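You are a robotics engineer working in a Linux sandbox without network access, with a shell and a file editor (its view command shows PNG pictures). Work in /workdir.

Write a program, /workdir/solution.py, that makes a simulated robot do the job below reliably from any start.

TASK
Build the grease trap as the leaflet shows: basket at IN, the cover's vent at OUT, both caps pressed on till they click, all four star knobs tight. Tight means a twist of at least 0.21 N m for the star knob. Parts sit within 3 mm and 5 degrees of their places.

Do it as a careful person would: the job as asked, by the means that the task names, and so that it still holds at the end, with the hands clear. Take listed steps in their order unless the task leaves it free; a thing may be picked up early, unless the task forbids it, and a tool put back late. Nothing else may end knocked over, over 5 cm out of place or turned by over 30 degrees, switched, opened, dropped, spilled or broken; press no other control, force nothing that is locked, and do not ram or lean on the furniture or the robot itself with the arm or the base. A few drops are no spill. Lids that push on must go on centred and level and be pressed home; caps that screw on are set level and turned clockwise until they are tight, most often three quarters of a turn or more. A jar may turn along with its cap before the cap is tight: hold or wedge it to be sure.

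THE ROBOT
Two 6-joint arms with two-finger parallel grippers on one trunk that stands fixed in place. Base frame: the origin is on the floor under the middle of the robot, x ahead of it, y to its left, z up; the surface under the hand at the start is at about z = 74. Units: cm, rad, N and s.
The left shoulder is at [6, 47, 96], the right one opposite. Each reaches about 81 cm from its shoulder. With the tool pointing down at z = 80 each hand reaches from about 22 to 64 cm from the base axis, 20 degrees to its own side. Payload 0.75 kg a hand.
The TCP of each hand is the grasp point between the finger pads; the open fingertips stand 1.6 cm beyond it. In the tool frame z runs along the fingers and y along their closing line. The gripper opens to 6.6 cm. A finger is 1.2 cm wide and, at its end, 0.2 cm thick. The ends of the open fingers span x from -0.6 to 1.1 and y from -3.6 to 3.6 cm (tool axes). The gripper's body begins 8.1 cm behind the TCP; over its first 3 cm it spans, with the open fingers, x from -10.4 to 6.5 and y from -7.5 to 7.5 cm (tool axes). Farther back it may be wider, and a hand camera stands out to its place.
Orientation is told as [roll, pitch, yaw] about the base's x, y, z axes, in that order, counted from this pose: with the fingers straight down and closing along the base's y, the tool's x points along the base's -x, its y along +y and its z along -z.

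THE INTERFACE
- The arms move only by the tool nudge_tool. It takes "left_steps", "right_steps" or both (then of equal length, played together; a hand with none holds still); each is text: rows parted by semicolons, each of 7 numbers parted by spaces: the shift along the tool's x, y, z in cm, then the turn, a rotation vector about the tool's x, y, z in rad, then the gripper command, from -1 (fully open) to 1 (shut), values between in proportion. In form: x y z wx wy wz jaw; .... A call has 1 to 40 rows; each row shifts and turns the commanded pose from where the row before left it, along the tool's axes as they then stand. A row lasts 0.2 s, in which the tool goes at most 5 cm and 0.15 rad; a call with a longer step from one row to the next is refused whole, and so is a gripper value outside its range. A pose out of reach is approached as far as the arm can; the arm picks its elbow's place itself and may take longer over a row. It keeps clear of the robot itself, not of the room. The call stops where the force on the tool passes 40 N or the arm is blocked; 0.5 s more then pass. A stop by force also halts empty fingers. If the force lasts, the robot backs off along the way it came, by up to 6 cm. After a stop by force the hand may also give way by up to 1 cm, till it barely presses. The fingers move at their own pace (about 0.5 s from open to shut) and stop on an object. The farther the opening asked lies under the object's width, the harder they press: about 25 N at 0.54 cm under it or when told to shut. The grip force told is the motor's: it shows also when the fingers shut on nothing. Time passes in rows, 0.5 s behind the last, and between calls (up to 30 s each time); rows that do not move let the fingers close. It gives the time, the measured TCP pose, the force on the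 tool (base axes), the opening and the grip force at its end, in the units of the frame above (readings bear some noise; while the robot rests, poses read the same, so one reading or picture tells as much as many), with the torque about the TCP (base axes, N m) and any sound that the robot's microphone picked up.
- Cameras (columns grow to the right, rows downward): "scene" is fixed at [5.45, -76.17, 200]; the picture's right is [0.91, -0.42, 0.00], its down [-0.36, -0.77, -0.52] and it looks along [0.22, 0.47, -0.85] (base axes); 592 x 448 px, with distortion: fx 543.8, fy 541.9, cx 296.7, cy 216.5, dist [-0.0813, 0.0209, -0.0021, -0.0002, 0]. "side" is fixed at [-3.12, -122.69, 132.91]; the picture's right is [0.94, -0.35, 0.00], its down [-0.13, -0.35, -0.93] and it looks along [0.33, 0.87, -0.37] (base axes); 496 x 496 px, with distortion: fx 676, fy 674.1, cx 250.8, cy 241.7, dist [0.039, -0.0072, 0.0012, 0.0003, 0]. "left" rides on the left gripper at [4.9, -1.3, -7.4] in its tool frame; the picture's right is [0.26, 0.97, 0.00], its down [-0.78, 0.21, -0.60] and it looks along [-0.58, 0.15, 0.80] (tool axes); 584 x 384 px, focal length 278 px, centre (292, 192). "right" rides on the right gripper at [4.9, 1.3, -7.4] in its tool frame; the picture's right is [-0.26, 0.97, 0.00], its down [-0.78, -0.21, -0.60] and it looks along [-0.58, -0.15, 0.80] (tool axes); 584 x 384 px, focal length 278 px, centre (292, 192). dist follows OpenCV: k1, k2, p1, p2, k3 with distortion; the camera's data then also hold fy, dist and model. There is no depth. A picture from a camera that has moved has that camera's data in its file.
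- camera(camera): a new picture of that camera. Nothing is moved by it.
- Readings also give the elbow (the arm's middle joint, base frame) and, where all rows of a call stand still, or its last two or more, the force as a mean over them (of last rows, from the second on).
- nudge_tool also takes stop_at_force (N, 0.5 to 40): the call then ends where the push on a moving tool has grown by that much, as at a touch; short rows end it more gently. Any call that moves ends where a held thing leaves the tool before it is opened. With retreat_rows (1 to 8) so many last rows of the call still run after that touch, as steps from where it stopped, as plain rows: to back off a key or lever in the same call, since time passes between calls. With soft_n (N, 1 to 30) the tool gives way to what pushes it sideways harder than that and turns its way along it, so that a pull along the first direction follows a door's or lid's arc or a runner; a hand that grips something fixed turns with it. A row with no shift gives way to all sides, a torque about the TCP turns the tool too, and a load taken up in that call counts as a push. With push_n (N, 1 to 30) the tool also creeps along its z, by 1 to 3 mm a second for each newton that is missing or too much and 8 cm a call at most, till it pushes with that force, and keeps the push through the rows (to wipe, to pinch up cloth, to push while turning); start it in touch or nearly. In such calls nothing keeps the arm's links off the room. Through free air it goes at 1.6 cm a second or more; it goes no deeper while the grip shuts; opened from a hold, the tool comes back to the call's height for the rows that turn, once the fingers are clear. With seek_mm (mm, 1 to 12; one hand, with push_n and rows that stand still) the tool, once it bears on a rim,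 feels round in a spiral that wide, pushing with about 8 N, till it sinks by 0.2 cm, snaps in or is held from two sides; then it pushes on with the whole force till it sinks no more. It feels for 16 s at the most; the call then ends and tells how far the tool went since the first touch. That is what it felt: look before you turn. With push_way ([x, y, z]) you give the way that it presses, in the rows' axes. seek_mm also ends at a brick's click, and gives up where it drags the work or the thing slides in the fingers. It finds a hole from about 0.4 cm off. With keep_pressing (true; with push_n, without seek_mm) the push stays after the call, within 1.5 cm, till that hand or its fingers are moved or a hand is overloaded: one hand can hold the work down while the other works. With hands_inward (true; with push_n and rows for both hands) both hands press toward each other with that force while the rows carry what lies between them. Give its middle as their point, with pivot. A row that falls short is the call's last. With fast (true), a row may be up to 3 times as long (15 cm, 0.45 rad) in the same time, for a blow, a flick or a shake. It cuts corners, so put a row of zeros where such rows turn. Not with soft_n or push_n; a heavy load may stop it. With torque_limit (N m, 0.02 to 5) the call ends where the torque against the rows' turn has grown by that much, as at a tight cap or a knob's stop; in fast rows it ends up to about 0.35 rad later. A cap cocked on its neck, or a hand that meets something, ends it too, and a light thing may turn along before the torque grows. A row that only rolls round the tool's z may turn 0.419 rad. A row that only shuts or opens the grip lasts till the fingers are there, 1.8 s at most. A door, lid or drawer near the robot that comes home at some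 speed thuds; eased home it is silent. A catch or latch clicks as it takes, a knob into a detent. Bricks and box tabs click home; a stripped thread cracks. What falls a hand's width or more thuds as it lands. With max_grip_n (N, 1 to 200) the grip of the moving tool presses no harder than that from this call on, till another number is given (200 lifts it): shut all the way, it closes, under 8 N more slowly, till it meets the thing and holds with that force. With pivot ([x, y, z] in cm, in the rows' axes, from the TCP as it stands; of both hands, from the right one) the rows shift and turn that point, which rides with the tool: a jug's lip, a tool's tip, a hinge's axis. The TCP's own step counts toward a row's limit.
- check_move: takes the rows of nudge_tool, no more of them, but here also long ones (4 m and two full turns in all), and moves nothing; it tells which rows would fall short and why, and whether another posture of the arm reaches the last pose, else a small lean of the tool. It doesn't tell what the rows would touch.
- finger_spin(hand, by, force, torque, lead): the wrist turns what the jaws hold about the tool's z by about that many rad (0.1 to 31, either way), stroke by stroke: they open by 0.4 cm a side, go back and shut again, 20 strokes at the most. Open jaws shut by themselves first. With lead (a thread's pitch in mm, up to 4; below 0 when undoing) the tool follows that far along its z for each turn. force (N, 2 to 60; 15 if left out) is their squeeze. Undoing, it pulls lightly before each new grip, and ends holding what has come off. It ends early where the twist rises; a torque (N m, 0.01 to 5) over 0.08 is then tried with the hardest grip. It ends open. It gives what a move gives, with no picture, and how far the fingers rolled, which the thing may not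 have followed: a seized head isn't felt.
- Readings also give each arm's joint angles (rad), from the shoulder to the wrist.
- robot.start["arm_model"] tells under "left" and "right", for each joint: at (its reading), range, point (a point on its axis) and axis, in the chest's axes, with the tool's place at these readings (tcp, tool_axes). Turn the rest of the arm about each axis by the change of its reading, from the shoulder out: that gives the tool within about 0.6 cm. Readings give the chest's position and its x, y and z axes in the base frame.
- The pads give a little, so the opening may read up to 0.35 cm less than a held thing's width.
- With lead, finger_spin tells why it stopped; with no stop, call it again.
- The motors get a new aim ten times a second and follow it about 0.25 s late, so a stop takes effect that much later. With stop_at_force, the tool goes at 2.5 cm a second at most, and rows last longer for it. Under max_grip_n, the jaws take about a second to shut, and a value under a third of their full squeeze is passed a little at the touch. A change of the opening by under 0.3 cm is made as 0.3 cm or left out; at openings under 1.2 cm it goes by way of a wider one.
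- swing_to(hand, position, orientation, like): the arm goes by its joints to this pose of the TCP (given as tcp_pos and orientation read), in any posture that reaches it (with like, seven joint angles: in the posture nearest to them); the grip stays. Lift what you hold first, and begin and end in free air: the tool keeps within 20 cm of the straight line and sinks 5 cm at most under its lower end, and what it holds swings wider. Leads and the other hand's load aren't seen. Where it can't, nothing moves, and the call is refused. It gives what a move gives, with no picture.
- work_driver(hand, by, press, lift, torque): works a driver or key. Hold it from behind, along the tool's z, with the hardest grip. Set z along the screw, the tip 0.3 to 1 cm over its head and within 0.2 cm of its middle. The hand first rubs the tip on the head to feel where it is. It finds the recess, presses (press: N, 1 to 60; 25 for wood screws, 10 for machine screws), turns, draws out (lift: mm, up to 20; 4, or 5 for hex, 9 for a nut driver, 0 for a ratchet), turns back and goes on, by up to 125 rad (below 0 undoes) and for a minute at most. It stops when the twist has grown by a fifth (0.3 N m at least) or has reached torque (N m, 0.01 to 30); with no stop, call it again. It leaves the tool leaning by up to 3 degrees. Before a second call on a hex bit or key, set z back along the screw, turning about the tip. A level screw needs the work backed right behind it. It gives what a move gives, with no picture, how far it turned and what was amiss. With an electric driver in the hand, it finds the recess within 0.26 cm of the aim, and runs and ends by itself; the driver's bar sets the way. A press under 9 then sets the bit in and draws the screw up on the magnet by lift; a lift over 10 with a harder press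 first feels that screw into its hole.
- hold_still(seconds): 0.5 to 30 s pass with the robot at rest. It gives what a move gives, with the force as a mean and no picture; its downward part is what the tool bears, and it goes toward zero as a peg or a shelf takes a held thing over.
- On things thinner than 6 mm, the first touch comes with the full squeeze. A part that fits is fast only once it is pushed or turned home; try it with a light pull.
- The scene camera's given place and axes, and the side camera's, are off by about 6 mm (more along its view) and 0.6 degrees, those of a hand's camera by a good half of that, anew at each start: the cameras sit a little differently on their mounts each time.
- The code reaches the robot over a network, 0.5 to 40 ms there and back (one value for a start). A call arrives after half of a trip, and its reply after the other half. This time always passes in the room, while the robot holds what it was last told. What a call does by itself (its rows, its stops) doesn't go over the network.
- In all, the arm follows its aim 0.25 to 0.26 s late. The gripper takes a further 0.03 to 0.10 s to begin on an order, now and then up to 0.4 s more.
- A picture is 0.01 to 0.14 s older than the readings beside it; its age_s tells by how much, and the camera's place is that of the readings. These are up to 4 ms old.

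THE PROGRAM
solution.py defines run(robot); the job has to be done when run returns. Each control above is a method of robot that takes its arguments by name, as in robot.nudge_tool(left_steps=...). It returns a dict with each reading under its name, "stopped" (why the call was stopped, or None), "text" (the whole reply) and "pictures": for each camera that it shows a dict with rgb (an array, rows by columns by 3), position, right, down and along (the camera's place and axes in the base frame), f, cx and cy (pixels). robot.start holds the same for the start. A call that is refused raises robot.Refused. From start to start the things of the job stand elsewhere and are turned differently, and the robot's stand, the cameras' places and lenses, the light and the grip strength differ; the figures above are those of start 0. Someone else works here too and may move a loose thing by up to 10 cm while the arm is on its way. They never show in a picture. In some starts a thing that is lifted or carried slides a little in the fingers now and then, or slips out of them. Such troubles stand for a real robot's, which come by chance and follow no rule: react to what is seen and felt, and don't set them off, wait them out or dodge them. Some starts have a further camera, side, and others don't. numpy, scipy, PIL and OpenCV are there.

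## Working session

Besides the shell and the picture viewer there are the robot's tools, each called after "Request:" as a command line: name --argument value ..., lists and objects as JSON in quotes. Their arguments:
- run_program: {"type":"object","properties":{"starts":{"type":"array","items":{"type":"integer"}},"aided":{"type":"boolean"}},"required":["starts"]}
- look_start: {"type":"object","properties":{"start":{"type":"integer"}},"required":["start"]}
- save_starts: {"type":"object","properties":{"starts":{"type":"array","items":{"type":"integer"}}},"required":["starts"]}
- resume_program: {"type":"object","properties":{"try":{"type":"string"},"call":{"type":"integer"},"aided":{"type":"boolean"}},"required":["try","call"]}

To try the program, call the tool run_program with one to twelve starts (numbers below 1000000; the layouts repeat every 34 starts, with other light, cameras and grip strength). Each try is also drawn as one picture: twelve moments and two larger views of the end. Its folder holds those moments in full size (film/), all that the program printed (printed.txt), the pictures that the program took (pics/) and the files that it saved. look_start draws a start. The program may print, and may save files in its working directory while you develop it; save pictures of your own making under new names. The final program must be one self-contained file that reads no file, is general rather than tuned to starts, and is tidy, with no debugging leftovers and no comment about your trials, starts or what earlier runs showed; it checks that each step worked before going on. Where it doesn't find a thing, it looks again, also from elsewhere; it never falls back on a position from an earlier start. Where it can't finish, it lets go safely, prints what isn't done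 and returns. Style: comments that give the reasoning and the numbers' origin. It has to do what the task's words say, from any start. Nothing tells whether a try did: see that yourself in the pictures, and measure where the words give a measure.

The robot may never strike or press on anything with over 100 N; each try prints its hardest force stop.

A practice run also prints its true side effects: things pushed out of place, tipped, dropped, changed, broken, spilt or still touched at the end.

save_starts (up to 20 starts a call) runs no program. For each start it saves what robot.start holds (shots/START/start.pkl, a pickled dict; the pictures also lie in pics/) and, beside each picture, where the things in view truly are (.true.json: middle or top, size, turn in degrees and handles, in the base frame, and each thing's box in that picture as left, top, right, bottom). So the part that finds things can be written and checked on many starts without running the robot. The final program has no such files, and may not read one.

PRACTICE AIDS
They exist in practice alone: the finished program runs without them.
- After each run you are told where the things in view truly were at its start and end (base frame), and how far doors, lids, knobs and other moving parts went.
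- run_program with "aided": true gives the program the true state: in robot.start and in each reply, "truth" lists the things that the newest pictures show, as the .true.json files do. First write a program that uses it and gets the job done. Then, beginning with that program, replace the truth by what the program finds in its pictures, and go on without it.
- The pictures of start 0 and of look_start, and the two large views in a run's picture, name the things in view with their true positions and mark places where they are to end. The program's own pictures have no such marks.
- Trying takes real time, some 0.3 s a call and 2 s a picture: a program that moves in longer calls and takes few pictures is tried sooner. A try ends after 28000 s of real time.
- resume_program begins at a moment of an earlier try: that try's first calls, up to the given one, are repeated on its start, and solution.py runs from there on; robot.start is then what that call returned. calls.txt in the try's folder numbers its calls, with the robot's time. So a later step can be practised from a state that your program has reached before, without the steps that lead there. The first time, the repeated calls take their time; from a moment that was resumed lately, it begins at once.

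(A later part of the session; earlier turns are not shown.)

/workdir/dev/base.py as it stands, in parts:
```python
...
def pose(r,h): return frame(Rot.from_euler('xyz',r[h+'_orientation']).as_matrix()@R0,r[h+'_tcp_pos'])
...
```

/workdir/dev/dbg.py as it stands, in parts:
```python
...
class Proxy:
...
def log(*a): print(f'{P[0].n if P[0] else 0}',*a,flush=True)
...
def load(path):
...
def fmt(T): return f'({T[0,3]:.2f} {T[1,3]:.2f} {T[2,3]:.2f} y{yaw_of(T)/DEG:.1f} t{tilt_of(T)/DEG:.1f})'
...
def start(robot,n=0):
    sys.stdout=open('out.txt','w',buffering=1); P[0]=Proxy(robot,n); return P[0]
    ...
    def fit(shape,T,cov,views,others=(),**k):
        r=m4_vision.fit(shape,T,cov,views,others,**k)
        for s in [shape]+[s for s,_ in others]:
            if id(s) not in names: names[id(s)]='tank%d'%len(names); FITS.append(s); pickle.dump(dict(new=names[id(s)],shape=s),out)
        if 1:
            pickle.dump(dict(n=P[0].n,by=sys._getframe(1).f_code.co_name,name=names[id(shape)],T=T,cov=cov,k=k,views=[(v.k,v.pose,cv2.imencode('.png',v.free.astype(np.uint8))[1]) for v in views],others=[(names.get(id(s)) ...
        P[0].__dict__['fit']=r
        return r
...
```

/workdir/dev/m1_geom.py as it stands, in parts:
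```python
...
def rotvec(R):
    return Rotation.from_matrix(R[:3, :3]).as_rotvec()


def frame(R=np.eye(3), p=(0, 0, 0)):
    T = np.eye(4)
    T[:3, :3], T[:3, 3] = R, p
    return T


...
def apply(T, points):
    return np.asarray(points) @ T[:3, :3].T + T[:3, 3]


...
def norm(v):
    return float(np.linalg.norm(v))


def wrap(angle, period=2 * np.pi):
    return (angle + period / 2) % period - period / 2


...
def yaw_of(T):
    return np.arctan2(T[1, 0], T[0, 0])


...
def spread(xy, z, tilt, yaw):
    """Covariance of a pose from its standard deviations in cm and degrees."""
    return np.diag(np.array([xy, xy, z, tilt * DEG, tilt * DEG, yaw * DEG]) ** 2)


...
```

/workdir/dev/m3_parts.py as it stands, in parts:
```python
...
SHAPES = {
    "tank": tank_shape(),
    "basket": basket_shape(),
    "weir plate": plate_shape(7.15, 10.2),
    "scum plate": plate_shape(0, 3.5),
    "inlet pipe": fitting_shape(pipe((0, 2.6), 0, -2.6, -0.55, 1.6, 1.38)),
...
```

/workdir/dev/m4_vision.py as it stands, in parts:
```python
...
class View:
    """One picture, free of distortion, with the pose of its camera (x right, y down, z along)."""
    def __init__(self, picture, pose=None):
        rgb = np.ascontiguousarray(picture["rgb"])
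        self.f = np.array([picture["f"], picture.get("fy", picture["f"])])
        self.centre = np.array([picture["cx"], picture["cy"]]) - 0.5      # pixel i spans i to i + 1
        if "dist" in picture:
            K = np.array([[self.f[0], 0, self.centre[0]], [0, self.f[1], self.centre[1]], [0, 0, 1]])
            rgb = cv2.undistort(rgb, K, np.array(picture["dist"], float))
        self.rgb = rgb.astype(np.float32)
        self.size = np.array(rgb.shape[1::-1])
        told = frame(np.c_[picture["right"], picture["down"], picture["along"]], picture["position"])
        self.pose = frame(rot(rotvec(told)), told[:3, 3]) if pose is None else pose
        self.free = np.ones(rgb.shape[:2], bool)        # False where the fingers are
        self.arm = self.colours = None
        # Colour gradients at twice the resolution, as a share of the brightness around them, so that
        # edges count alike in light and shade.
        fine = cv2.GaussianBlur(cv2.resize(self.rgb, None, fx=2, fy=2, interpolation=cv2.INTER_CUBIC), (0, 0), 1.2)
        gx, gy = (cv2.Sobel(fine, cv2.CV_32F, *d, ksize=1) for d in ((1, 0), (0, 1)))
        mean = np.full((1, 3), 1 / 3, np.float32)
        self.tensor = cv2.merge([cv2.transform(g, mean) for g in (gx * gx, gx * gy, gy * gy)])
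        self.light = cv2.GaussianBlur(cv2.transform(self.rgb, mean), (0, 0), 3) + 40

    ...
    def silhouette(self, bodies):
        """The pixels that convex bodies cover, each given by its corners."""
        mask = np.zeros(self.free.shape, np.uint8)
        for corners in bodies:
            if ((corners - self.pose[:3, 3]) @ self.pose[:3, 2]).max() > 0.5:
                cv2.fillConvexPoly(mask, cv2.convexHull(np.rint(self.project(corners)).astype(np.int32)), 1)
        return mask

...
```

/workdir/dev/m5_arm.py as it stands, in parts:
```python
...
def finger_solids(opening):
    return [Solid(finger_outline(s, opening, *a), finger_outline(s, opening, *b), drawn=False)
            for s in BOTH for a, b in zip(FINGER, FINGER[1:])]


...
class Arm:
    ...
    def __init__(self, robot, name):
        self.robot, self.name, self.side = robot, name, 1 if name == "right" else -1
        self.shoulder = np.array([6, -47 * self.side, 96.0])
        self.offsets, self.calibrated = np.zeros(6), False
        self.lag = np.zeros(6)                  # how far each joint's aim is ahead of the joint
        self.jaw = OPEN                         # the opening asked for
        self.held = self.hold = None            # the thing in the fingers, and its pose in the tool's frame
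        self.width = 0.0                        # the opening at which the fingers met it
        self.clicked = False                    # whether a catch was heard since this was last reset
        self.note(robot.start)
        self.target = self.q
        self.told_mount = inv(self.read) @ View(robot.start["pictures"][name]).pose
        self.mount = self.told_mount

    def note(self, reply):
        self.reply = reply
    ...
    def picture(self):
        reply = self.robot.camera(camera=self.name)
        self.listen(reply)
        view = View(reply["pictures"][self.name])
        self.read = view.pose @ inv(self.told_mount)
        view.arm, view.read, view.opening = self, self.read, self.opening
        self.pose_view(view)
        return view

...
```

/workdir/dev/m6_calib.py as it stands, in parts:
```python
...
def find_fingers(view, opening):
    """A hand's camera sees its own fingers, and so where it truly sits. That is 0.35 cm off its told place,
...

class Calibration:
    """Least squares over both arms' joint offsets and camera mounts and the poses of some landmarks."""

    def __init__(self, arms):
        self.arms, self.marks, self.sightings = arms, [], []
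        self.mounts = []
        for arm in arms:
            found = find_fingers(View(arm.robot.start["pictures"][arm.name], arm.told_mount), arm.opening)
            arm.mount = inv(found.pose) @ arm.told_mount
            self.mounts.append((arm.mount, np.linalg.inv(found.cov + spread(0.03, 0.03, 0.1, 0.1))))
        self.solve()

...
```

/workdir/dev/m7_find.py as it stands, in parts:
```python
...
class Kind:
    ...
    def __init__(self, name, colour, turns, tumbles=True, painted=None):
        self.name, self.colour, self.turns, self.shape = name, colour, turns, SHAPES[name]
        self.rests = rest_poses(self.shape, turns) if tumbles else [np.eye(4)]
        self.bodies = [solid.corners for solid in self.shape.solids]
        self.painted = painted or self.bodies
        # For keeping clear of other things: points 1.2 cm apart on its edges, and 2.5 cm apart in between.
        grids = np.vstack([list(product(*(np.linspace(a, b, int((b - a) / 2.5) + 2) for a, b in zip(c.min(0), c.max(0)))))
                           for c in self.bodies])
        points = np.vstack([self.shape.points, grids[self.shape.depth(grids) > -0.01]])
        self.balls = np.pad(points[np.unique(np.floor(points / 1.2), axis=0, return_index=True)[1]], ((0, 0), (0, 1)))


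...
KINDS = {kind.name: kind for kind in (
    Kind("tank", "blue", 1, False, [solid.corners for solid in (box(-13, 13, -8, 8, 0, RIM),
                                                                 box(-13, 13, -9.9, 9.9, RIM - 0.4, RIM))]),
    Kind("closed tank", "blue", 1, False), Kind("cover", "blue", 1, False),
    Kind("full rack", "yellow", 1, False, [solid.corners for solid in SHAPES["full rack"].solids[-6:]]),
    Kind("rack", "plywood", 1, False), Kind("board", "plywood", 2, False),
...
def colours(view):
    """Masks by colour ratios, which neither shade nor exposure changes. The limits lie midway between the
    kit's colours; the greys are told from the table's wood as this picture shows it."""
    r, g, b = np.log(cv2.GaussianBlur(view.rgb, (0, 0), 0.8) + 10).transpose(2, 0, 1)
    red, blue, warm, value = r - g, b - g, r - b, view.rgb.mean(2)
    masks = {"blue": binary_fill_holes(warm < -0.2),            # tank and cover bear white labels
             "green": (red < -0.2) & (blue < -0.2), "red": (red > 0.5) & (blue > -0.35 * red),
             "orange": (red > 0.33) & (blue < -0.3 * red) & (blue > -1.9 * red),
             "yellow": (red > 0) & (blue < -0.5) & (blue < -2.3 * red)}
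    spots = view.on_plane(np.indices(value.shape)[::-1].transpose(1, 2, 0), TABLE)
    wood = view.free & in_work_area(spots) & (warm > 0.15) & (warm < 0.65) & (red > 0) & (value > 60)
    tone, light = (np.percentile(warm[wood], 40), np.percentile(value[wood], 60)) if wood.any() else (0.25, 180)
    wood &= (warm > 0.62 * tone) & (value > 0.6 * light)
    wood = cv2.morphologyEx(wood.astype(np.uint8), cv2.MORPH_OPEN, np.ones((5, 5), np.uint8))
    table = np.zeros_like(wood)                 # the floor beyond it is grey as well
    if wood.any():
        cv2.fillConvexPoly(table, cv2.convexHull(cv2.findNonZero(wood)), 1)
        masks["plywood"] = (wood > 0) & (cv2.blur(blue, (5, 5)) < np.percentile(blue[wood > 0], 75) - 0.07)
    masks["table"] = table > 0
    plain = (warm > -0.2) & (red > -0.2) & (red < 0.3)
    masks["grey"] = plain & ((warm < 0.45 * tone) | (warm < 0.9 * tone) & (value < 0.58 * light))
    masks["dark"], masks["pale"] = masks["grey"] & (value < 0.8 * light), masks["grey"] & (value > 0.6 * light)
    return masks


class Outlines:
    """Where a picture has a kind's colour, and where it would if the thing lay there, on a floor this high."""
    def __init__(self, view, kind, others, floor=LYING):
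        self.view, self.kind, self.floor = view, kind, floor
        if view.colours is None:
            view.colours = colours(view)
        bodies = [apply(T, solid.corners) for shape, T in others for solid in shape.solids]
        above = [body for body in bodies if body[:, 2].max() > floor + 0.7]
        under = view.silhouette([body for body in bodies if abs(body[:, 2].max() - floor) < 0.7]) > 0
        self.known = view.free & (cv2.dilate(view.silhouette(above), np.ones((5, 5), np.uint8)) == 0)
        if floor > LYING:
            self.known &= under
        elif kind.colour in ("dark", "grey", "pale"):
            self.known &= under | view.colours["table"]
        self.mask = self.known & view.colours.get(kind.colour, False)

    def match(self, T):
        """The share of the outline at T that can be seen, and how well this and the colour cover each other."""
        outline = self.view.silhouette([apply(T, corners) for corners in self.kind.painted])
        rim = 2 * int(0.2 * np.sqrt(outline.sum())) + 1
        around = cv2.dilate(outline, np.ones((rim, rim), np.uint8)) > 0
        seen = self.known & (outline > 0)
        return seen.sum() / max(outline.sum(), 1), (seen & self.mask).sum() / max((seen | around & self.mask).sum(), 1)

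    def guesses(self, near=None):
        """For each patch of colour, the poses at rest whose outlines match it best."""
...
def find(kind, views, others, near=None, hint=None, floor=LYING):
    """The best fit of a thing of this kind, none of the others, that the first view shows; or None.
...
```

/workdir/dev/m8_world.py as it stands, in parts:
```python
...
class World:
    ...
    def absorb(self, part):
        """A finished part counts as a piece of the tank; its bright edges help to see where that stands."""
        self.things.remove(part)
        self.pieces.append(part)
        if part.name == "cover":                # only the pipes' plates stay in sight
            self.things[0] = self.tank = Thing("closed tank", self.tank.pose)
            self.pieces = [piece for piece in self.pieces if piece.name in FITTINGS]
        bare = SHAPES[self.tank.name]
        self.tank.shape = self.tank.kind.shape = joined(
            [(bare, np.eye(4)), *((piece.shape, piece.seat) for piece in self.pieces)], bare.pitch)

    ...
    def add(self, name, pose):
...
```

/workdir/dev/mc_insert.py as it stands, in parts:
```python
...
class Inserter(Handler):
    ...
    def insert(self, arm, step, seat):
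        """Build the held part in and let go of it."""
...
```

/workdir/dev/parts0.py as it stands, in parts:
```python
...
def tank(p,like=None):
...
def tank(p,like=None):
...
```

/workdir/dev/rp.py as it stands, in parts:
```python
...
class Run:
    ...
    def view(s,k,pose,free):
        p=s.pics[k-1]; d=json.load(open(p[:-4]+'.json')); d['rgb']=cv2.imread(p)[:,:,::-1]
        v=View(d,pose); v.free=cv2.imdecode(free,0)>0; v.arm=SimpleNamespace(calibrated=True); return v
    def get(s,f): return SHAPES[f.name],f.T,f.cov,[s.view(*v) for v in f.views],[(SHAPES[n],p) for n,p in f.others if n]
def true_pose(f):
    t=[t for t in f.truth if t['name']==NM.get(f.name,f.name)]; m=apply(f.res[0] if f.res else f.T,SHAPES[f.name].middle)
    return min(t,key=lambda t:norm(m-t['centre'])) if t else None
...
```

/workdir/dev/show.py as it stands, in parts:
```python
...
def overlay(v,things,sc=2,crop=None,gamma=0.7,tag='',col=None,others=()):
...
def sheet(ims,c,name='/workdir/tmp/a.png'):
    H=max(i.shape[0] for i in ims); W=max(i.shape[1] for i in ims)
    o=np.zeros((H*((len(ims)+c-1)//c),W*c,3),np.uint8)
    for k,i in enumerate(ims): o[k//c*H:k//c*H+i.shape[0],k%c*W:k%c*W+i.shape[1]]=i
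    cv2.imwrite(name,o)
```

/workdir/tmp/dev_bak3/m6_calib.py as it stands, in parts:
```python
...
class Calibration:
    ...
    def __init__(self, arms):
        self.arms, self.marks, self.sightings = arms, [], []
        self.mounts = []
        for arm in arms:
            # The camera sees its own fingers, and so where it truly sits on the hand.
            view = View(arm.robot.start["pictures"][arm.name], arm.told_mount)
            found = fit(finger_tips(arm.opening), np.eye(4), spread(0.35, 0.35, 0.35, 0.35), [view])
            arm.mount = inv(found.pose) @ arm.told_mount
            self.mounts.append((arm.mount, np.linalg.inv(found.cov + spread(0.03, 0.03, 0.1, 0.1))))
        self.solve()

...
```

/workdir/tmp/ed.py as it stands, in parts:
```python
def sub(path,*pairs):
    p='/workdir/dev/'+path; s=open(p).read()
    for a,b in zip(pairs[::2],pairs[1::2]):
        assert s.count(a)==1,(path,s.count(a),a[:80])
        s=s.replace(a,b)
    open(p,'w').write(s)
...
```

```bash
cd /workdir && export OMP_NUM_THREADS=1 && cat tmp/ed.py; grep -n -E "WORK|station|take|took|rec |confirm|:|release" runs/037_start114/out.txt | cut -c1-190 | tail -42
```

```text
def sub(path,*pairs):
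    p='/workdir/dev/'+path; s=open(p).read()
    for a,b in zip(pairs[::2],pairs[1::2]):
        assert s.count(a)==1,(path,s.count(a),a[:80])
        s=s.replace(a,b)
    open(p,'w').write(s)
def cut(path,a,b,new):
    """Replace from the start of a up to (not including) b; b=None: to the end."""
    p='/workdir/dev/'+path; s=open(p).read()
    assert s.count(a)==1,(path,s.count(a),a); i=s.index(a); j=len(s) if b is None else s.index(b,i+1)
    open(p,'w').write(s[:i]+new+s[j:])
205:366    STOP nudge_tool stopped in row 10 (right hand): it sank and bears again, or is held from two sides; the commanded pose is now the measured one
206:366   push 6 {'seek_mm': 6} False the right tool went since the first touch: [-0.44, -0.18, -1.49] | stopped in row 10 (right hand): it sank and bears again, or is 
210:370   release (12.80 -0.07 6.21 y-0.0 t0.2) [-0.6  0.4 10.2] 3.07
212:375   confirm True 0.67 n411 (12.82 0.00 6.23 y-0.2 t0.3) E[-0.23 -0.33  0.04] Y-73 T0 | tank (47.16 -9.10 74.31 y-72.7 t0.3) E[-0.23 -0.24  0.21] Y-73 T0
213:375 === WORK 7 rodding cap
215:380  rec rodding cap True (42.87 19.38 74.99 y15.0 t0.1) E[-0.13 -0.32  0.24] Y68 T0
216:380  station (47.2,-9.1,-73) -> (48.0,-2.0,-180)
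217:385  rec tank True (47.15 -9.02 74.32 y-72.9 t0.1) E[-0.24 -0.14  0.22] Y-73 T0
218:386  take right tank 34
219:392   took 0.26 lean 7 E[-0.36 -0.24  0.22] Y-73 T0
220:395   release (-6.61 3.09 0.09 y-107.2 t0.3) [9.7 7.9 2.2] 0.26
222:402  rec tank True (47.50 -1.81 74.39 y-179.6 t0.0) E[-0.1  -0.21  0.29] Y-179 T0
223:402  take left rodding cap 17
224:408   took 3.53 lean 15 E[-0.16 -0.26  0.18] Y68 T0
234:424    STOP nudge_tool stopped in row 10 (left hand): it sank and bears again, or is held from two sides; the commanded pose is now the measured one
235:424    SOUND heard: snap snap
236:424   push 8 {'seek_mm': 4} True the left tool went since the first touch: [-0.45, 0.3, -0.58] | heard: snap | stopped in row 10 (left hand): it sank and bears aga
241:425   release (9.73 -0.28 10.10 y-89.3 t1.6) [  3.7 -12.    3.7] 3.53
243:430   confirm True 0.75 n113 (9.62 -0.05 10.04 y-90.0 t0.3) E[-0.19 -0.36  0.21] Y141 T0 | tank (47.22 -1.55 74.37 y178.7 t0.1) E[-0.19 -0.36  0.27] Y179 T0
244:430 === WORK 8 cover
246:434  rec cover True (60.33 24.70 75.05 y-90.1 t0.2) E[-0.17 -0.31  0.28] Y-90 T0
247:434  station (47.2,-1.5,179) -> (52.5,-3.5,-20)
248:439  rec tank True (47.26 -1.41 74.37 y178.7 t0.1) E[-0.15 -0.21  0.27] Y179 T0
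249:440  take right tank 34
250:446   took 0.26 lean 8 E[-0.17 -0.07  0.25] Y179 T0
251:448   release (-4.99 6.69 -0.09 y113.0 t0.7) [11.7  5.2  0.3] 0.43
253:455  rec tank False (52.08 -8.00 74.20 y-68.2 t0.0) E[-2.42 -0.2   0.1 ] Y-76 T0
254:cover: the tank is nowhere to be seen
256:487  rec tank False (52.08 -8.00 74.20 y-68.2 t0.0) E[-2.42 -0.2   0.1 ] Y-76 T0
257:cover: the tank is nowhere to be seen
259:519  rec tank False (52.08 -8.00 74.20 y-68.2 t0.0) E[-2.42 -0.2   0.1 ] Y-76 T0
260:cover: the tank is nowhere to be seen
262:551  rec tank False (52.08 -8.00 74.20 y-68.2 t0.0) E[-2.42 -0.2   0.1 ] Y-76 T0
263:cover: the tank is nowhere to be seen
265:583  rec tank False (52.08 -8.00 74.20 y-68.2 t0.0) E[-2.42 -0.2   0.1 ] Y-76 T0
266:cover: the tank is nowhere to be seen
268:615  rec tank False (52.08 -8.00 74.20 y-68.2 t0.0) E[-2.42 -0.2   0.1 ] Y-76 T0
269:cover: the tank is nowhere to be seen
271:647  rec tank False (52.08 -8.00 74.20 y-68.2 t0.0) E[-2.42 -0.2   0.1 ] Y-76 T0
272:cover: the tank is nowhere to be seen
273:675 Traceback (most recent call last):
279:m1_geom.Setback: 7 tries were in vain
```

```bash
cd /workdir && export OMP_NUM_THREADS=1 && cat > tmp/t62.py <<'E'
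import sys; sys.path.insert(0,'dev')
from rp import *
if os.path.exists('tmp/a.png'): os.remove('tmp/a.png')
R=Run(sys.argv[1]); ims=[]
f=[f for f in R.fits if f.n==int(sys.argv[2])][0]; sh,T,cov,views,others=R.get(f); print(f.n,f.by,f.name,len(views),f.res and f.res[1], true_pose(SimpleNamespace(**{**f.__dict__,'name':'tank'})))
K=copy(KINDS['tank']); K.shape=sh
for v in views:
    o=Outlines(v,K,others); G=list(o.guesses()); print('guesses',[fmt(g) for g in G])
    for g in G[:4]:
        r=fit(sh,g,spread(0.3+0.05*sh.radius,0.4,1,7),[v],others,keep=2); print(fmt(r.pose),round(r.share,2),np.round(o.match(r.pose),2))
    v2=copy(v); v2.rgb=v.rgb.copy(); v2.rgb[o.mask]+=[0,90,0]; v2.rgb[~o.known]*=[1,0.6,0.6]; v2.rgb=v2.rgb.clip(0,255)
    ims.append(overlay(v2,[(sh,T)],1.2,None,tag=''))
sheet(ims,2)
E
python tmp/t62.py 037_start114 455
```

```text
455 recognise tank22 2 0.24855198683175875 {'name': 'grease trap tank', 'centre': [54.5, -7.8, 81.2], 'size': [26.0, 19.8, 14.4], 'yaw': -76.0, 'tilt': 0, 'foot_top_z': [74.0, 88.4]}
guesses []
guesses ['(35.03 -15.45 74.00 y15.0 t0.0)', '(35.03 -15.45 74.00 y-165.0 t0.0)']
(34.87 -15.94 74.13 y13.8 t0.3) 0.11 [0.44 0.33]
(34.68 -15.46 73.89 y-166.8 t1.1) 0.11 [0.45 0.33]
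```

View /workdir/tmp/a.png

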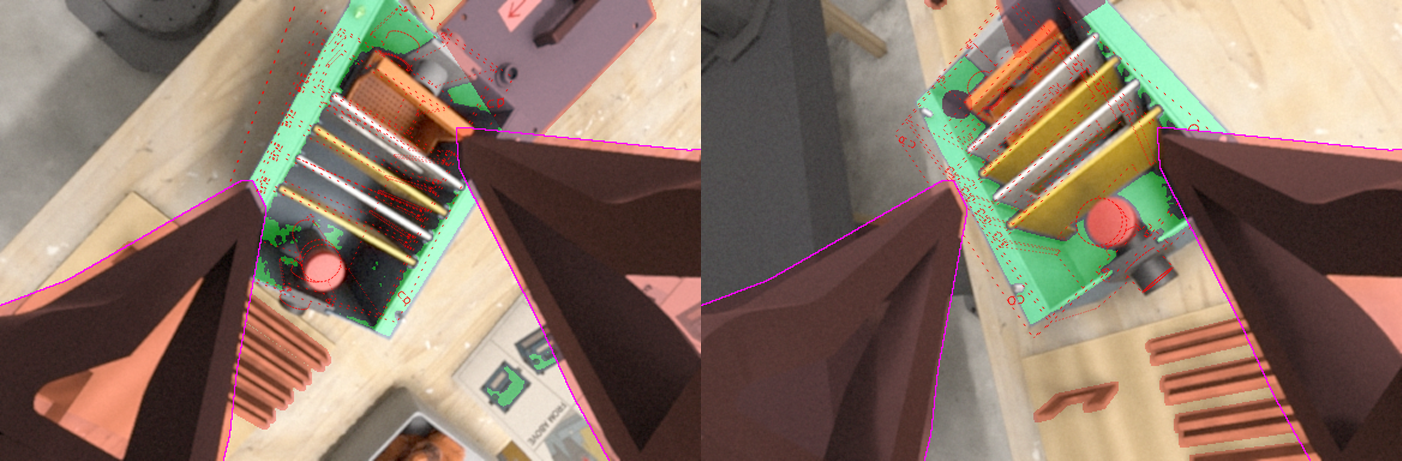

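```bash
cd /workdir && export OMP_NUM_THREADS=1 && cp -r dev tmp/dev_bak5 && cat > tmp/e1.py <<'E'
import sys; sys.path.insert(0,'tmp')
from ed import *
sub('m4_vision.py','''        self.arm = self.colours = None
''','''        self.arm = self.colours = None
        self.cast = np.zeros(3)                         # what camera and light add to the logs of red, green and blue
''')
sub('m5_arm.py','''        self.mount = self.told_mount

''','''        self.mount, self.cast = self.told_mount, np.zeros(3)

''','''        view.arm, view.read, view.opening = self, self.read, self.opening
''','''        view.arm, view.read, view.opening, view.cast = self, self.read, self.opening, self.cast
''')
sub('m6_calib.py','''class Calibration:
''','''def colour_cast(view, opening):
    """The fingers serve as a grey card; in white light they have 3 % more red and 7 % less blue than green."""
    fingers = cv2.erode(view.silhouette([solid.corners for solid in finger_solids(opening)]), np.ones((31, 31), np.uint8))
    logs = np.log(cv2.GaussianBlur(view.rgb, (0, 0), 2)[fingers > 0] + 10)
    return np.median(logs - logs[:, 1:2], 0) - [0.03, 0, -0.07]


class Calibration:
''','''            found = find_fingers(View(arm.robot.start["pictures"][arm.name], arm.told_mount), arm.opening)
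            arm.mount = inv(found.pose) @ arm.told_mount
''','''            view = View(arm.robot.start["pictures"][arm.name], arm.told_mount)
            found = find_fingers(view, arm.opening)
            arm.mount, arm.cast = inv(found.pose) @ arm.told_mount, colour_cast(view, arm.opening)
''')
sub('m7_find.py','''    r, g, b = np.log(cv2.GaussianBlur(view.rgb, (0, 0), 0.8) + 10).transpose(2, 0, 1)
''','''    r, g, b = (np.log(cv2.GaussianBlur(view.rgb, (0, 0), 0.8) + 10) - view.cast).transpose(2, 0, 1)
''','binary_fill_holes(warm < -0.2),            #','binary_fill_holes(warm < -0.15),           #',
'''        self.painted = painted or self.bodies
''','''        self.painted = painted or self.bodies
        self.filled = False                     # whether other parts hide much of its colour
''','''        self.mask = self.known & view.colours.get(kind.colour, False)
''','''        self.mask = self.known & view.colours.get(kind.colour, False)
        if kind.filled:
            gaudy = self.known & np.any([view.colours[name] for name in ("blue", "orange", "yellow", "red")], 0)
            gaudy = cv2.morphologyEx(gaudy.astype(np.uint8), cv2.MORPH_OPEN, np.ones((3, 3), np.uint8))
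            gaudy = cv2.morphologyEx(gaudy, cv2.MORPH_CLOSE, np.ones((21, 21), np.uint8))
            for contour in cv2.findContours(gaudy, cv2.RETR_EXTERNAL, cv2.CHAIN_APPROX_SIMPLE)[0]:
                cv2.fillConvexPoly(gaudy, cv2.convexHull(contour), 1)
            self.mask = self.known & (gaudy > 0)
''')
sub('m8_world.py','''        bare = SHAPES[self.tank.name]
''','''        bare, self.tank.kind.filled = SHAPES[self.tank.name], True
''')
sub('rp.py','''v.arm=SimpleNamespace(calibrated=True); return v''','''v.arm=SimpleNamespace(calibrated=True); v.cast=s.cast(os.path.basename(p).split('_')[1][:-4]); return v
    def cast(s,cam):
        p=f"{s.d}/pics/000_{cam}.png"; c=s.__dict__.setdefault('casts',{})
        if cam=='scene' or not os.path.exists(p): return np.zeros(3)
        if cam not in c:
            j=json.load(open(p[:-4]+'.json')); j['rgb']=cv2.imread(p)[:,:,::-1]; k=1 if cam=='right' else -1
            m=frame(np.c_[[-0.26*k,0.97,0],[-0.78,-0.21*k,-0.6],[-0.58,-0.15*k,0.8]],[4.9,1.3*k,-7.4]); m[:3,:3]=rot(rotvec(m))
            c[cam]=colour_cast(View(j,m),6.6)
        return c[cam]''')
E
python tmp/e1.py && cat > tmp/t63.py <<'E'
import sys; sys.path.insert(0,'dev')
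from rp import *
# find the filled tank without a hint in the close views
for run in sys.argv[1:]:
    R=Run(run); done=set(); out=[]
    for f in R.fits:
        if f.by!='recognise' or not f.name.startswith('tank') or f.name=='tank' or f.n in done: continue
        done.add(f.n)
        if len(done)>5: break
        sh,T,cov,views,others=R.get(f); closed=len(sh.solids)<45
        K=copy(KINDS['closed tank' if closed else 'tank']); K.shape=sh; K.filled=True
        t=[t for t in f.truth if t['name']=='grease trap tank']
        if not t: continue
        s=''
        for vs in (views,views[::-1]):
            r=find(K,vs,others)
            s+=' %.1f/%.0f/%.2f'%(norm(r.pose[:2,3]-t[0]['centre'][:2]),wrap(yaw_of(r.pose)-t[0]['yaw']*DEG)/DEG,r.share) if r else ' none'
        out.append(f"{f.n}{'c' if closed else ''}:{s}")
    print(run[4:],' |'.join(out),flush=True)
E
(python tmp/t63.py 037_start112 037_start114 037_start115 037_start116 037_start119 035_start104 > tmp/o1.txt & python tmp/t63.py 035_start105 035_start106 035_start107 035_start108 035_start109 035_start110 035_start111 > tmp/o2.txt; wait); cat tmp/o1.txt tmp/o2.txt
```

```text
start112 366: 0.4/1/0.55 0.4/1/0.55 |381: 0.3/0/0.57 0.3/0/0.58
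start114 280: 0.3/-1/0.55 0.3/-1/0.55 |296: 0.3/-1/0.48 0.3/-1/0.48 |336: 0.2/0/0.46 0.2/0/0.46 |385: 0.3/0/0.45 0.3/0/0.45 |402: 0.2/-1/0.46 0.2/-1/0.45
start115 327: 0.4/-0/0.58 0.4/-0/0.58 |344: 0.4/0/0.60 0.4/0/0.58 |648c: 0.4/0/0.64 0.4/0/0.64 |666c: 0.3/0/0.68 0.3/0/0.68 |684c: 0.3/0/0.63 0.3/0/0.63
start116 334: 0.8/-1/0.61 0.8/-1/0.60 |382: 0.8/-1/0.60 0.8/-1/0.60 |403: 1.0/-1/0.52 1.0/-1/0.52 |439c: 1.0/-1/0.62 1.0/-1/0.62 |457c: 0.8/-1/0.71 0.8/-1/0.71
start119 281: 0.3/-1/0.62 0.3/-1/0.61 |299: 0.3/-0/0.63 0.3/-0/0.62 |497c: 0.2/0/0.65 0.2/1/0.65 |501c: 0.2/1/0.64 0.2/1/0.64 |522c: 0.3/-0/0.71 0.3/-0/0.70
start104 398c: 0.5/1/0.67 0.5/1/0.68 |416c: 0.6/1/0.66 0.6/1/0.66 |658c: 0.6/1/0.68 0.6/1/0.68 |673c: 0.5/0/0.66 0.5/0/0.66 |692c: 0.5/0/0.62 0.5/0/0.62
start105 211: 0.4/-1/0.53 0.4/-1/0.52 |296: 0.2/-1/0.39 0.2/-1/0.39 |363: 0.4/-1/0.54 0.4/-1/0.52 |414: 0.3/-0/0.54 0.3/-0/0.54 |433: none none
start106 315: 1.4/1/0.60 1.4/1/0.60 |330: 1.4/0/0.62 1.4/0/0.63 |348: 1.4/1/0.57 1.4/1/0.57 |363: 1.4/0/0.57 1.4/0/0.57 |377: 1.4/1/0.56 1.4/1/0.56
start107 369: 0.3/-1/0.60 0.3/-1/0.60 |384: 0.3/-1/0.60 0.3/-1/0.60 |529c: 0.3/-1/0.66 0.3/-1/0.66 |570c: 0.4/-1/0.66 0.4/-1/0.66 |610c: 0.3/-1/0.67 0.3/-1/0.67
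start108 
start109 292: 0.4/0/0.50 0.3/0/0.49 |307: 0.4/0/0.51 0.4/0/0.51 |324: 0.5/0/0.52 0.5/0/0.52 |339: 0.4/1/0.52 0.4/1/0.51
start110 300: 0.2/-1/0.59 0.2/-1/0.59 |315: 0.3/-0/0.61 0.3/-0/0.61 |357: 0.2/-0/0.59 0.2/-0/0.59 |371: 0.2/-1/0.62 0.2/-1/0.61 |388: 0.2/-0/0.59 0.2/-0/0.59
start111 326: 0.3/-0/0.54 0.3/-0/0.53 |364: 0.3/-0/0.54 0.3/-0/0.54 |401: 0.3/-0/0.53 0.3/-0/0.53 |438: 0.3/-0/0.53 0.3/-0/0.52 |475: 0.3/-0/0.52 0.3/-0/0.53
```

```bash
cd /workdir && export OMP_NUM_THREADS=1 && sed -i 's/K.shape=sh$/K.shape=sh; K.filled=True/' tmp/t62.py && python tmp/t62.py 037_start114 455 | cut -c1-200; python tmp/t62.py 035_start105 433 | cut -c1-260
```

```text
455 recognise tank22 2 0.24855198683175875 {'name': 'grease trap tank', 'centre': [54.5, -7.8, 81.2], 'size': [26.0, 19.8, 14.4], 'yaw': -76.0, 'tilt': 0, 'foot_top_z': [74.0, 88.4]}
guesses ['(54.28 -7.94 74.00 y105.0 t0.0)', '(54.28 -7.94 74.00 y-75.0 t0.0)', '(53.65 -7.34 74.00 y120.0 t0.0)', '(53.65 -7.34 74.00 y-60.0 t0.0)', '(54.28 -7.94 74.00 y90.0 t0.0)', '(54.28 -7.94 74.
(54.32 -8.62 74.43 y103.8 t0.4) 0.3 [0.87 0.95]
(54.20 -7.95 74.43 y-76.4 t0.3) 0.48 [0.87 0.98]
(54.00 -7.94 73.76 y120.3 t1.1) 0.13 [0.92 0.87]
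(54.18 -7.95 74.42 y-76.4 t0.3) 0.49 [0.87 0.98]
guesses ['(53.88 -6.68 74.00 y105.0 t0.0)', '(53.88 -6.68 74.00 y-75.0 t0.0)', '(55.24 -8.40 74.00 y90.0 t0.0)', '(55.24 -8.40 74.00 y-90.0 t0.0)', '(52.73 -7.11 74.00 y120.0 t0.0)', '(52.73 -7.11 74.
(54.27 -7.93 74.19 y103.6 t0.3) 0.28 [0.83 0.95]
(54.35 -7.91 74.33 y-76.4 t0.3) 0.5 [0.83 0.95]
(53.94 -7.82 73.87 y103.6 t2.6) 0.23 [0.83 0.95]
(54.34 -7.91 74.33 y-76.4 t0.3) 0.5 [0.83 0.95]
433 recognise tank21 2 0.3391306717712346 {'name': 'grease trap tank', 'centre': [33.3, 4.3, 81.2], 'size': [26.0, 19.8, 14.4], 'yaw': 90.0, 'tilt': 0, 'foot_top_z': [74.0, 88.4]}
guesses ['(32.97 3.96 74.00 y90.0 t0.0)', '(32.97 3.96 74.00 y-90.0 t0.0)', '(32.35 4.59 74.00 y75.0 t0.0)', '(32.35 4.59 74.00 y-105.0 t0.0)', '(34.22 3.94 74.00 y105.0 t0.0)', '(34.22 3.94 74.00 y-75.0 t0.0)', '(32.35 4.59 74.00 y60.0 t0.0)', '(32.35 4.59 74
(33.28 4.15 74.73 y88.7 t1.1) 0.57 [0.86 0.97]
(33.37 4.26 74.74 y-91.2 t1.9) 0.34 [0.85 0.96]
(33.27 4.15 74.74 y88.7 t1.1) 0.56 [0.86 0.98]
(33.39 4.21 74.63 y-91.4 t2.0) 0.31 [0.85 0.96]
guesses ['(33.72 5.25 74.00 y90.0 t0.0)', '(33.72 5.25 74.00 y-90.0 t0.0)', '(34.02 4.46 74.00 y75.0 t0.0)', '(34.02 4.46 74.00 y-105.0 t0.0)', '(32.82 4.87 74.00 y105.0 t0.0)', '(32.82 4.87 74.00 y-75.0 t0.0)', '(34.02 4.46 74.00 y60.0 t0.0)', '(34.02 4.46 74
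(33.78 4.76 74.51 y88.6 t1.1) 0.58 [0.97 0.98]
(34.08 5.45 74.73 y-91.2 t0.3) 0.3 [0.97 0.94]
(33.75 4.76 74.51 y88.5 t1.2) 0.58 [0.97 0.98]
(33.76 3.46 74.02 y-106.3 t0.6) 0.16 [0.92 0.85]
```

View /workdir/tmp/a.png

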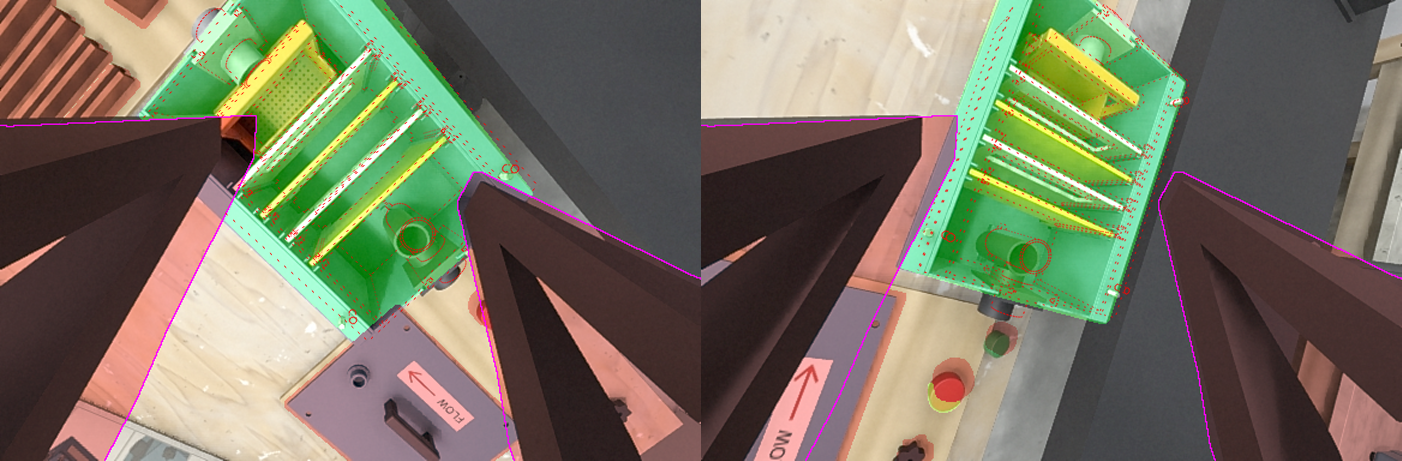

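```bash
cd /workdir && export OMP_NUM_THREADS=1 && cat > tmp/t64.py <<'E'
import sys; sys.path.insert(0,'dev')
from rp import *
# disagreement between the two close views of large things
for run in sys.argv[1:]:
    R=Run(run); done=set(); out=[]
    for f in R.fits:
        if f.by!='recognise' or not f.name.startswith(('tank','cover','basket')) or f.n in done or not f.res or f.res[1]<0.3: continue
        done.add(f.n)
        sh,T,cov,views,others=R.get(f)
        r=[fit(sh,f.res[0],spread(0.4,0.4,0.7,0.7),[v],others) for v in views]
        if None in r or min(x.share for x in r)<0.4: continue
        d=apply(r[0].pose,sh.middle)-apply(r[1].pose,sh.middle)
        cam=os.path.basename(R.pics[f.views[0][0]-1]).split('_')[1][0]
        out.append('%s%.2f(%.0f)'%(cam,norm(d),100*(np.mean([x.share for x in r])-f.res[1])))
    print(run[4:],' '.join(out),flush=True)
E
(python tmp/t64.py 037_start112 037_start114 037_start115 037_start116 037_start119 035_start104 > tmp/o1.txt & python tmp/t64.py 035_start105 035_start106 035_start107 035_start108 035_start109 035_start110 035_start111 > tmp/o2.txt; wait); cat tmp/o1.txt tmp/o2.txt; grep offsets runs/03[57]*/out.txt | cut -c1-150
```

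```text
start112 r0.20(5) l0.02(0) l0.11(1) r0.10(3) r0.05(-0) l0.11(2) l0.07(2)
start114 r0.14(6) r0.08(0) r0.02(1) l0.08(2) r0.08(0) r0.18(1) r0.09(1) r0.03(0) l0.10(2) r0.07(-0)
start115 r0.14(3) r0.08(2) r0.09(2) r0.09(2) r0.07(2) l0.05(1) r0.12(5) r0.03(2) r0.18(5)
start116 r0.11(3) r0.07(0) r0.07(1) r0.06(0) r0.15(2) l0.12(6) r0.08(2) l0.15(5) l0.11(6) r0.09(3) r0.07(2) r0.12(4) r0.05(1) r0.06(0) r0.14(2)
start119 r0.11(7) r0.05(1) r0.05(0) r0.03(1) r0.07(-1) l0.04(1) r0.17(5) r0.22(5) r0.07(2) r0.19(5) r0.06(1)
start104 r0.14(6) r0.07(1) r0.05(0) r0.06(1) l0.05(1) r0.08(2) r0.15(4) r0.05(1) r0.06(1) r0.05(1)
start105 r0.12(4) l0.81(20) r0.05(0) r0.08(1) l0.80(20) r0.10(2) r0.04(1) l0.88(23) l0.91(23) l0.60(19) l0.64(24) l0.85(29) l0.76(30) l0.86(30) l0.67(31) l0.82(35) l0.85(30)
start106 r0.18(8) r0.08(1) r0.07(1) r0.14(2) r0.17(5) r0.14(3) r0.09(1) r0.10(1) l0.06(0) l0.05(0) l0.06(0) l0.10(1) l0.05(1) l0.06(-1) l0.08(-1) r0.04(0) r0.17(5) r0.05(1) r0.12(4) r0.09(7) l0.15(2) l0.11(5) l0.08(3) l0.03(1) l0.04(1) l0.09(3) r0.16(7) r0.03(1) r0.16(4) r0.12(7)
start107 r0.15(6) r0.10(0) r0.04(0) r0.06(1) l0.09(1) r0.06(1) l0.09(2) r0.09(2) r0.07(2) r0.08(3) r0.07(4) r0.06(3) r0.05(1)
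start108 
start109 r0.18(6) r0.02(0) r0.08(1) r0.04(0) r0.13(0) r0.03(-0) r0.04(-0)
start110 r0.14(4) r0.05(0) r0.07(2) r0.07(1) r0.10(0) r0.09(2) r0.07(1) r0.12(6) r0.25(12) l0.04(0) r0.11(4) r0.09(1) r0.20(6) r0.08(3) r0.02(0) r0.12(4) r0.08(4) r0.06(2) r0.08(2) r0.05(2) r0.06(1) r0.07(3) r0.08(2) r0.10(5) r0.08(2) r0.08(2) r0.09(3)
start111 r0.16(7) r0.06(1) r0.04(0) r0.05(-0) r0.03(1) r0.06(1) r0.08(2) r0.07(1)
runs/035_start104/out.txt:52 offsets [-0.21  0.02  0.1  -1.27  1.61  1.85] [-0.15  0.02 -0.17  2.15 -0.84  0.92]
runs/035_start105/out.txt:53 offsets [ 1.38  1.83 -1.46 -2.07 -0.41 -1.1 ] [-0.22 -0.25  0.34  0.33  0.94 -2.38]
runs/035_start106/out.txt:51 offsets [-1.9  -0.24 -0.37  3.82 -1.46  3.36] [-0.2  -0.09 -0.17  0.9  -3.75  0.52]
runs/035_start107/out.txt:53 offsets [ 1.73 -0.06  0.28 -3.13 -1.35  1.74] [-0.08  0.09  0.36 -1.43  2.02 -0.07]
runs/035_start108/out.txt:    w=Builder(robot); w.look_round(); log('offsets',w.left.offsets/DEG,w.right.offsets/DEG); w.rate_stations()
runs/035_start109/out.txt:52 offsets [-0.93  0.04  0.18  1.28  2.32  1.4 ] [ 0.67 -0.2   0.34 -0.53 -0.74 -2.84]
runs/035_start110/out.txt:51 offsets [-0.61 -0.26 -0.44  2.64 -0.2  -1.77] [-0.65 -0.63  0.56  1.04 -0.15 -0.24]
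runs/035_start111/out.txt:54 offsets [-0.11 -0.53  0.13  1.16 -0.72 -0.04] [ 0.32 -0.26 -0.12 -1.68  0.71  3.62]
runs/037_start112/out.txt:49 offsets [-1.14 -0.53  0.65  1.73 -0.59 -2.76] [ 0.34  0.2  -0.24 -0.12 -1.6  -0.95]
runs/037_start113/out.txt:    w=Builder(robot); w.look_round(); log('offsets',w.left.offsets/DEG,w.right.offsets/DEG); w.rate_stations()
runs/037_start114/out.txt:50 offsets [-1.59 -0.44 -0.04  5.08  0.7   2.88] [-0.34 -0.19  0.43 -0.14  1.13 -3.17]
runs/037_start115/out.txt:52 offsets [ 0.41  0.   -0.03 -1.17  0.5  -0.62] [-0.74 -0.11 -0.09  2.22  1.37  1.04]
runs/037_start116/out.txt:49 offsets [-0.06  0.08  0.04  2.21 -3.64 -0.2 ] [-0.09  0.16  0.17 -1.86 -0.9  -3.46]
runs/037_start117/out.txt:    w=Builder(robot); w.look_round(); log('offsets',w.left.offsets/DEG,w.right.offsets/DEG); w.rate_stations()
runs/037_start118/out.txt:    w=Builder(robot); w.look_round(); log('offsets',w.left.offsets/DEG,w.right.offsets/DEG); w.rate_stations()
runs/037_start119/out.txt:54 offsets [ 0.62  0.07 -0.14 -1.77 -0.79  0.65] [-0.34  0.08 -0.24  1.15 -0.03  2.32]
```

```bash
cd /workdir && export OMP_NUM_THREADS=1 && ls runs/035_start105/pics | head -24 | tr '\n' ' '; cat runs/035_start105/pics/000_left.json | head -c 600; echo; cat > tmp/t65.py <<'E'
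import sys; sys.path.insert(0,'dev')
from rp import *
R=Run(sys.argv[1])
for f in R.fits:
    if f.by in('<genexpr>','calibrate') and f.name=='tank' and f.n<45:
        t=[t for t in f.truth if t['name']=='grease trap tank']
        print(f.n,os.path.basename(R.pics[f.views[0][0]-1]),fmt(f.res[0]),round(f.res[1],2),f.res[2],t and (t[0]['centre'],t[0]['yaw']))
E
python tmp/t65.py 035_start105; head -14 runs/035_start105/out.txt | cut -c1-150
```

```text
000_left.json 000_left.png 000_right.json 000_right.png 000_scene.json 000_scene.png 000_side.json 000_side.png 004_scene.json 004_scene.png 008_left.json 008_left.png 012_left.json 012_left.png 015_left.json 015_left.png 019_left.json 019_left.png 022_left.json 022_left.png 024_left.json 024_left.png 029_right.json 029_right.png {"position": [30.22, 21.67, 109.75], "right": [-0.2538, 0.9672, 0.0173], "down": [0.7845, 0.1953, 0.5884], "along": [0.5658, 0.1629, -0.8083], "f": 278.3, "cx": 292.0, "cy": 192.0, "age_s": 0.047}
6 008_left.png (46.03 5.19 76.29 y-0.5 t2.7) 0.62 700 ([46.6, 5.6, 81.2], -2.0)
6 008_left.png (46.70 5.25 76.37 y179.7 t2.6) 0.47 700 ([46.6, 5.6, 81.2], -2.0)
9 012_left.png (46.11 6.93 73.87 y-3.5 t2.0) 0.67 700 ([46.6, 5.6, 81.2], -2.0)
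9 012_left.png (46.09 6.92 73.89 y176.4 t1.9) 0.46 700 ([46.6, 5.6, 81.2], -2.0)
11 015_left.png (47.90 6.69 74.20 y-2.1 t1.1) 0.58 700 ([46.6, 5.6, 81.2], -2.0)
11 015_left.png (47.85 6.69 74.21 y177.9 t1.2) 0.41 700 ([46.6, 5.6, 81.2], -2.0)
14 019_left.png (47.47 5.71 75.16 y-2.4 t0.9) 0.65 700 ([46.6, 5.6, 81.2], -2.0)
14 019_left.png (48.13 5.70 75.16 y177.8 t0.9) 0.5 700 ([46.6, 5.6, 81.2], -2.0)
16 022_left.png (47.62 6.82 74.85 y-2.1 t0.6) 0.61 700 ([46.6, 5.6, 81.2], -2.0)
16 022_left.png (47.59 6.83 74.87 y177.8 t0.5) 0.49 700 ([46.6, 5.6, 81.2], -2.0)
18 024_left.png (47.02 6.24 75.02 y-2.1 t1.1) 0.63 700 ([46.6, 5.6, 81.2], -2.0)
18 024_left.png (47.63 6.23 75.00 y177.9 t1.2) 0.49 700 ([46.6, 5.6, 81.2], -2.0)
21 029_right.png (46.31 6.69 74.71 y-4.0 t1.8) 0.61 700 ([46.6, 5.6, 81.2], -2.0)
21 029_right.png (46.81 6.64 74.72 y175.9 t2.0) 0.43 700 ([46.6, 5.6, 81.2], -2.0)
24 034_right.png (46.30 7.20 75.71 y-2.0 t2.5) 0.62 700 ([46.6, 5.6, 81.2], -2.0)
24 034_right.png (46.28 7.22 75.72 y178.1 t2.6) 0.47 700 ([46.6, 5.6, 81.2], -2.0)
26 036_right.png (46.49 6.01 74.80 y-2.4 t1.4) 0.67 700 ([46.6, 5.6, 81.2], -2.0)
26 036_right.png (46.58 6.01 74.75 y177.6 t1.4) 0.49 700 ([46.6, 5.6, 81.2], -2.0)
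29 040_right.png (46.42 5.97 74.70 y-1.9 t0.6) 0.62 700 ([46.6, 5.6, 81.2], -2.0)
29 040_right.png (46.47 5.92 74.69 y177.9 t0.6) 0.48 700 ([46.6, 5.6, 81.2], -2.0)
31 043_right.png (46.53 5.61 74.36 y-2.0 t0.5) 0.58 678 ([46.6, 5.6, 81.2], -2.0)
31 043_right.png (46.69 5.59 74.36 y176.9 t0.5) 0.46 692 ([46.6, 5.6, 81.2], -2.0)
33 046_right.png (46.32 5.79 74.54 y-2.2 t0.6) 0.62 700 ([46.6, 5.6, 81.2], -2.0)
33 046_right.png (46.34 5.76 74.53 y177.7 t0.5) 0.44 700 ([46.6, 5.6, 81.2], -2.0)
41  found full rack (43.08 -28.47 73.88 y-91.7 t0.4) E[-0.23  0.05 -0.  ] Y-91 T0
41  found basket (53.73 -40.99 74.79 y-14.6 t0.3) E[-0.4   0.   -0.01] Y166 T0
41  found outlet tee (30.42 -45.93 75.69 y168.8 t57.6) E[-0.45  0.2   0.12] Y169 T58
49  found cover (51.03 34.79 75.61 y-91.0 t1.5) E[ 0.58 -0.22  0.83] Y-90 T0
49  found board (45.35 34.84 74.73 y89.4 t1.1) truth?
49  found rodding cap (32.68 30.50 74.53 y15.1 t7.4) E[ 0.33  0.01 -0.23] Y180 T0
51  found vent cap (28.61 24.74 74.65 y0.0 t22.8) E[ 0.2  -0.16  0.09] Y-137 T22
51  found star knob (41.63 54.79 75.07 y17.3 t5.4) E[ 0.79 -0.13  1.07] Y-102 T0
51  found star knob (30.39 54.33 75.03 y22.7 t1.1) E[0.68 0.12 1.03] Y144 T0
51  found star knob (37.92 44.17 75.82 y46.1 t3.7) E[ 0.67 -0.04  1.02] Y-73 T0
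53  found star knob (34.29 38.08 75.70 y22.6 t7.5) E[ 0.59 -0.05  0.89] Y24 T0
53 offsets [ 1.38  1.83 -1.46 -2.07 -0.41 -1.1 ] [-0.22 -0.25  0.34  0.33  0.94 -2.38]
53 === WORK 0 basket
53 CK step0 177s cpu49
```

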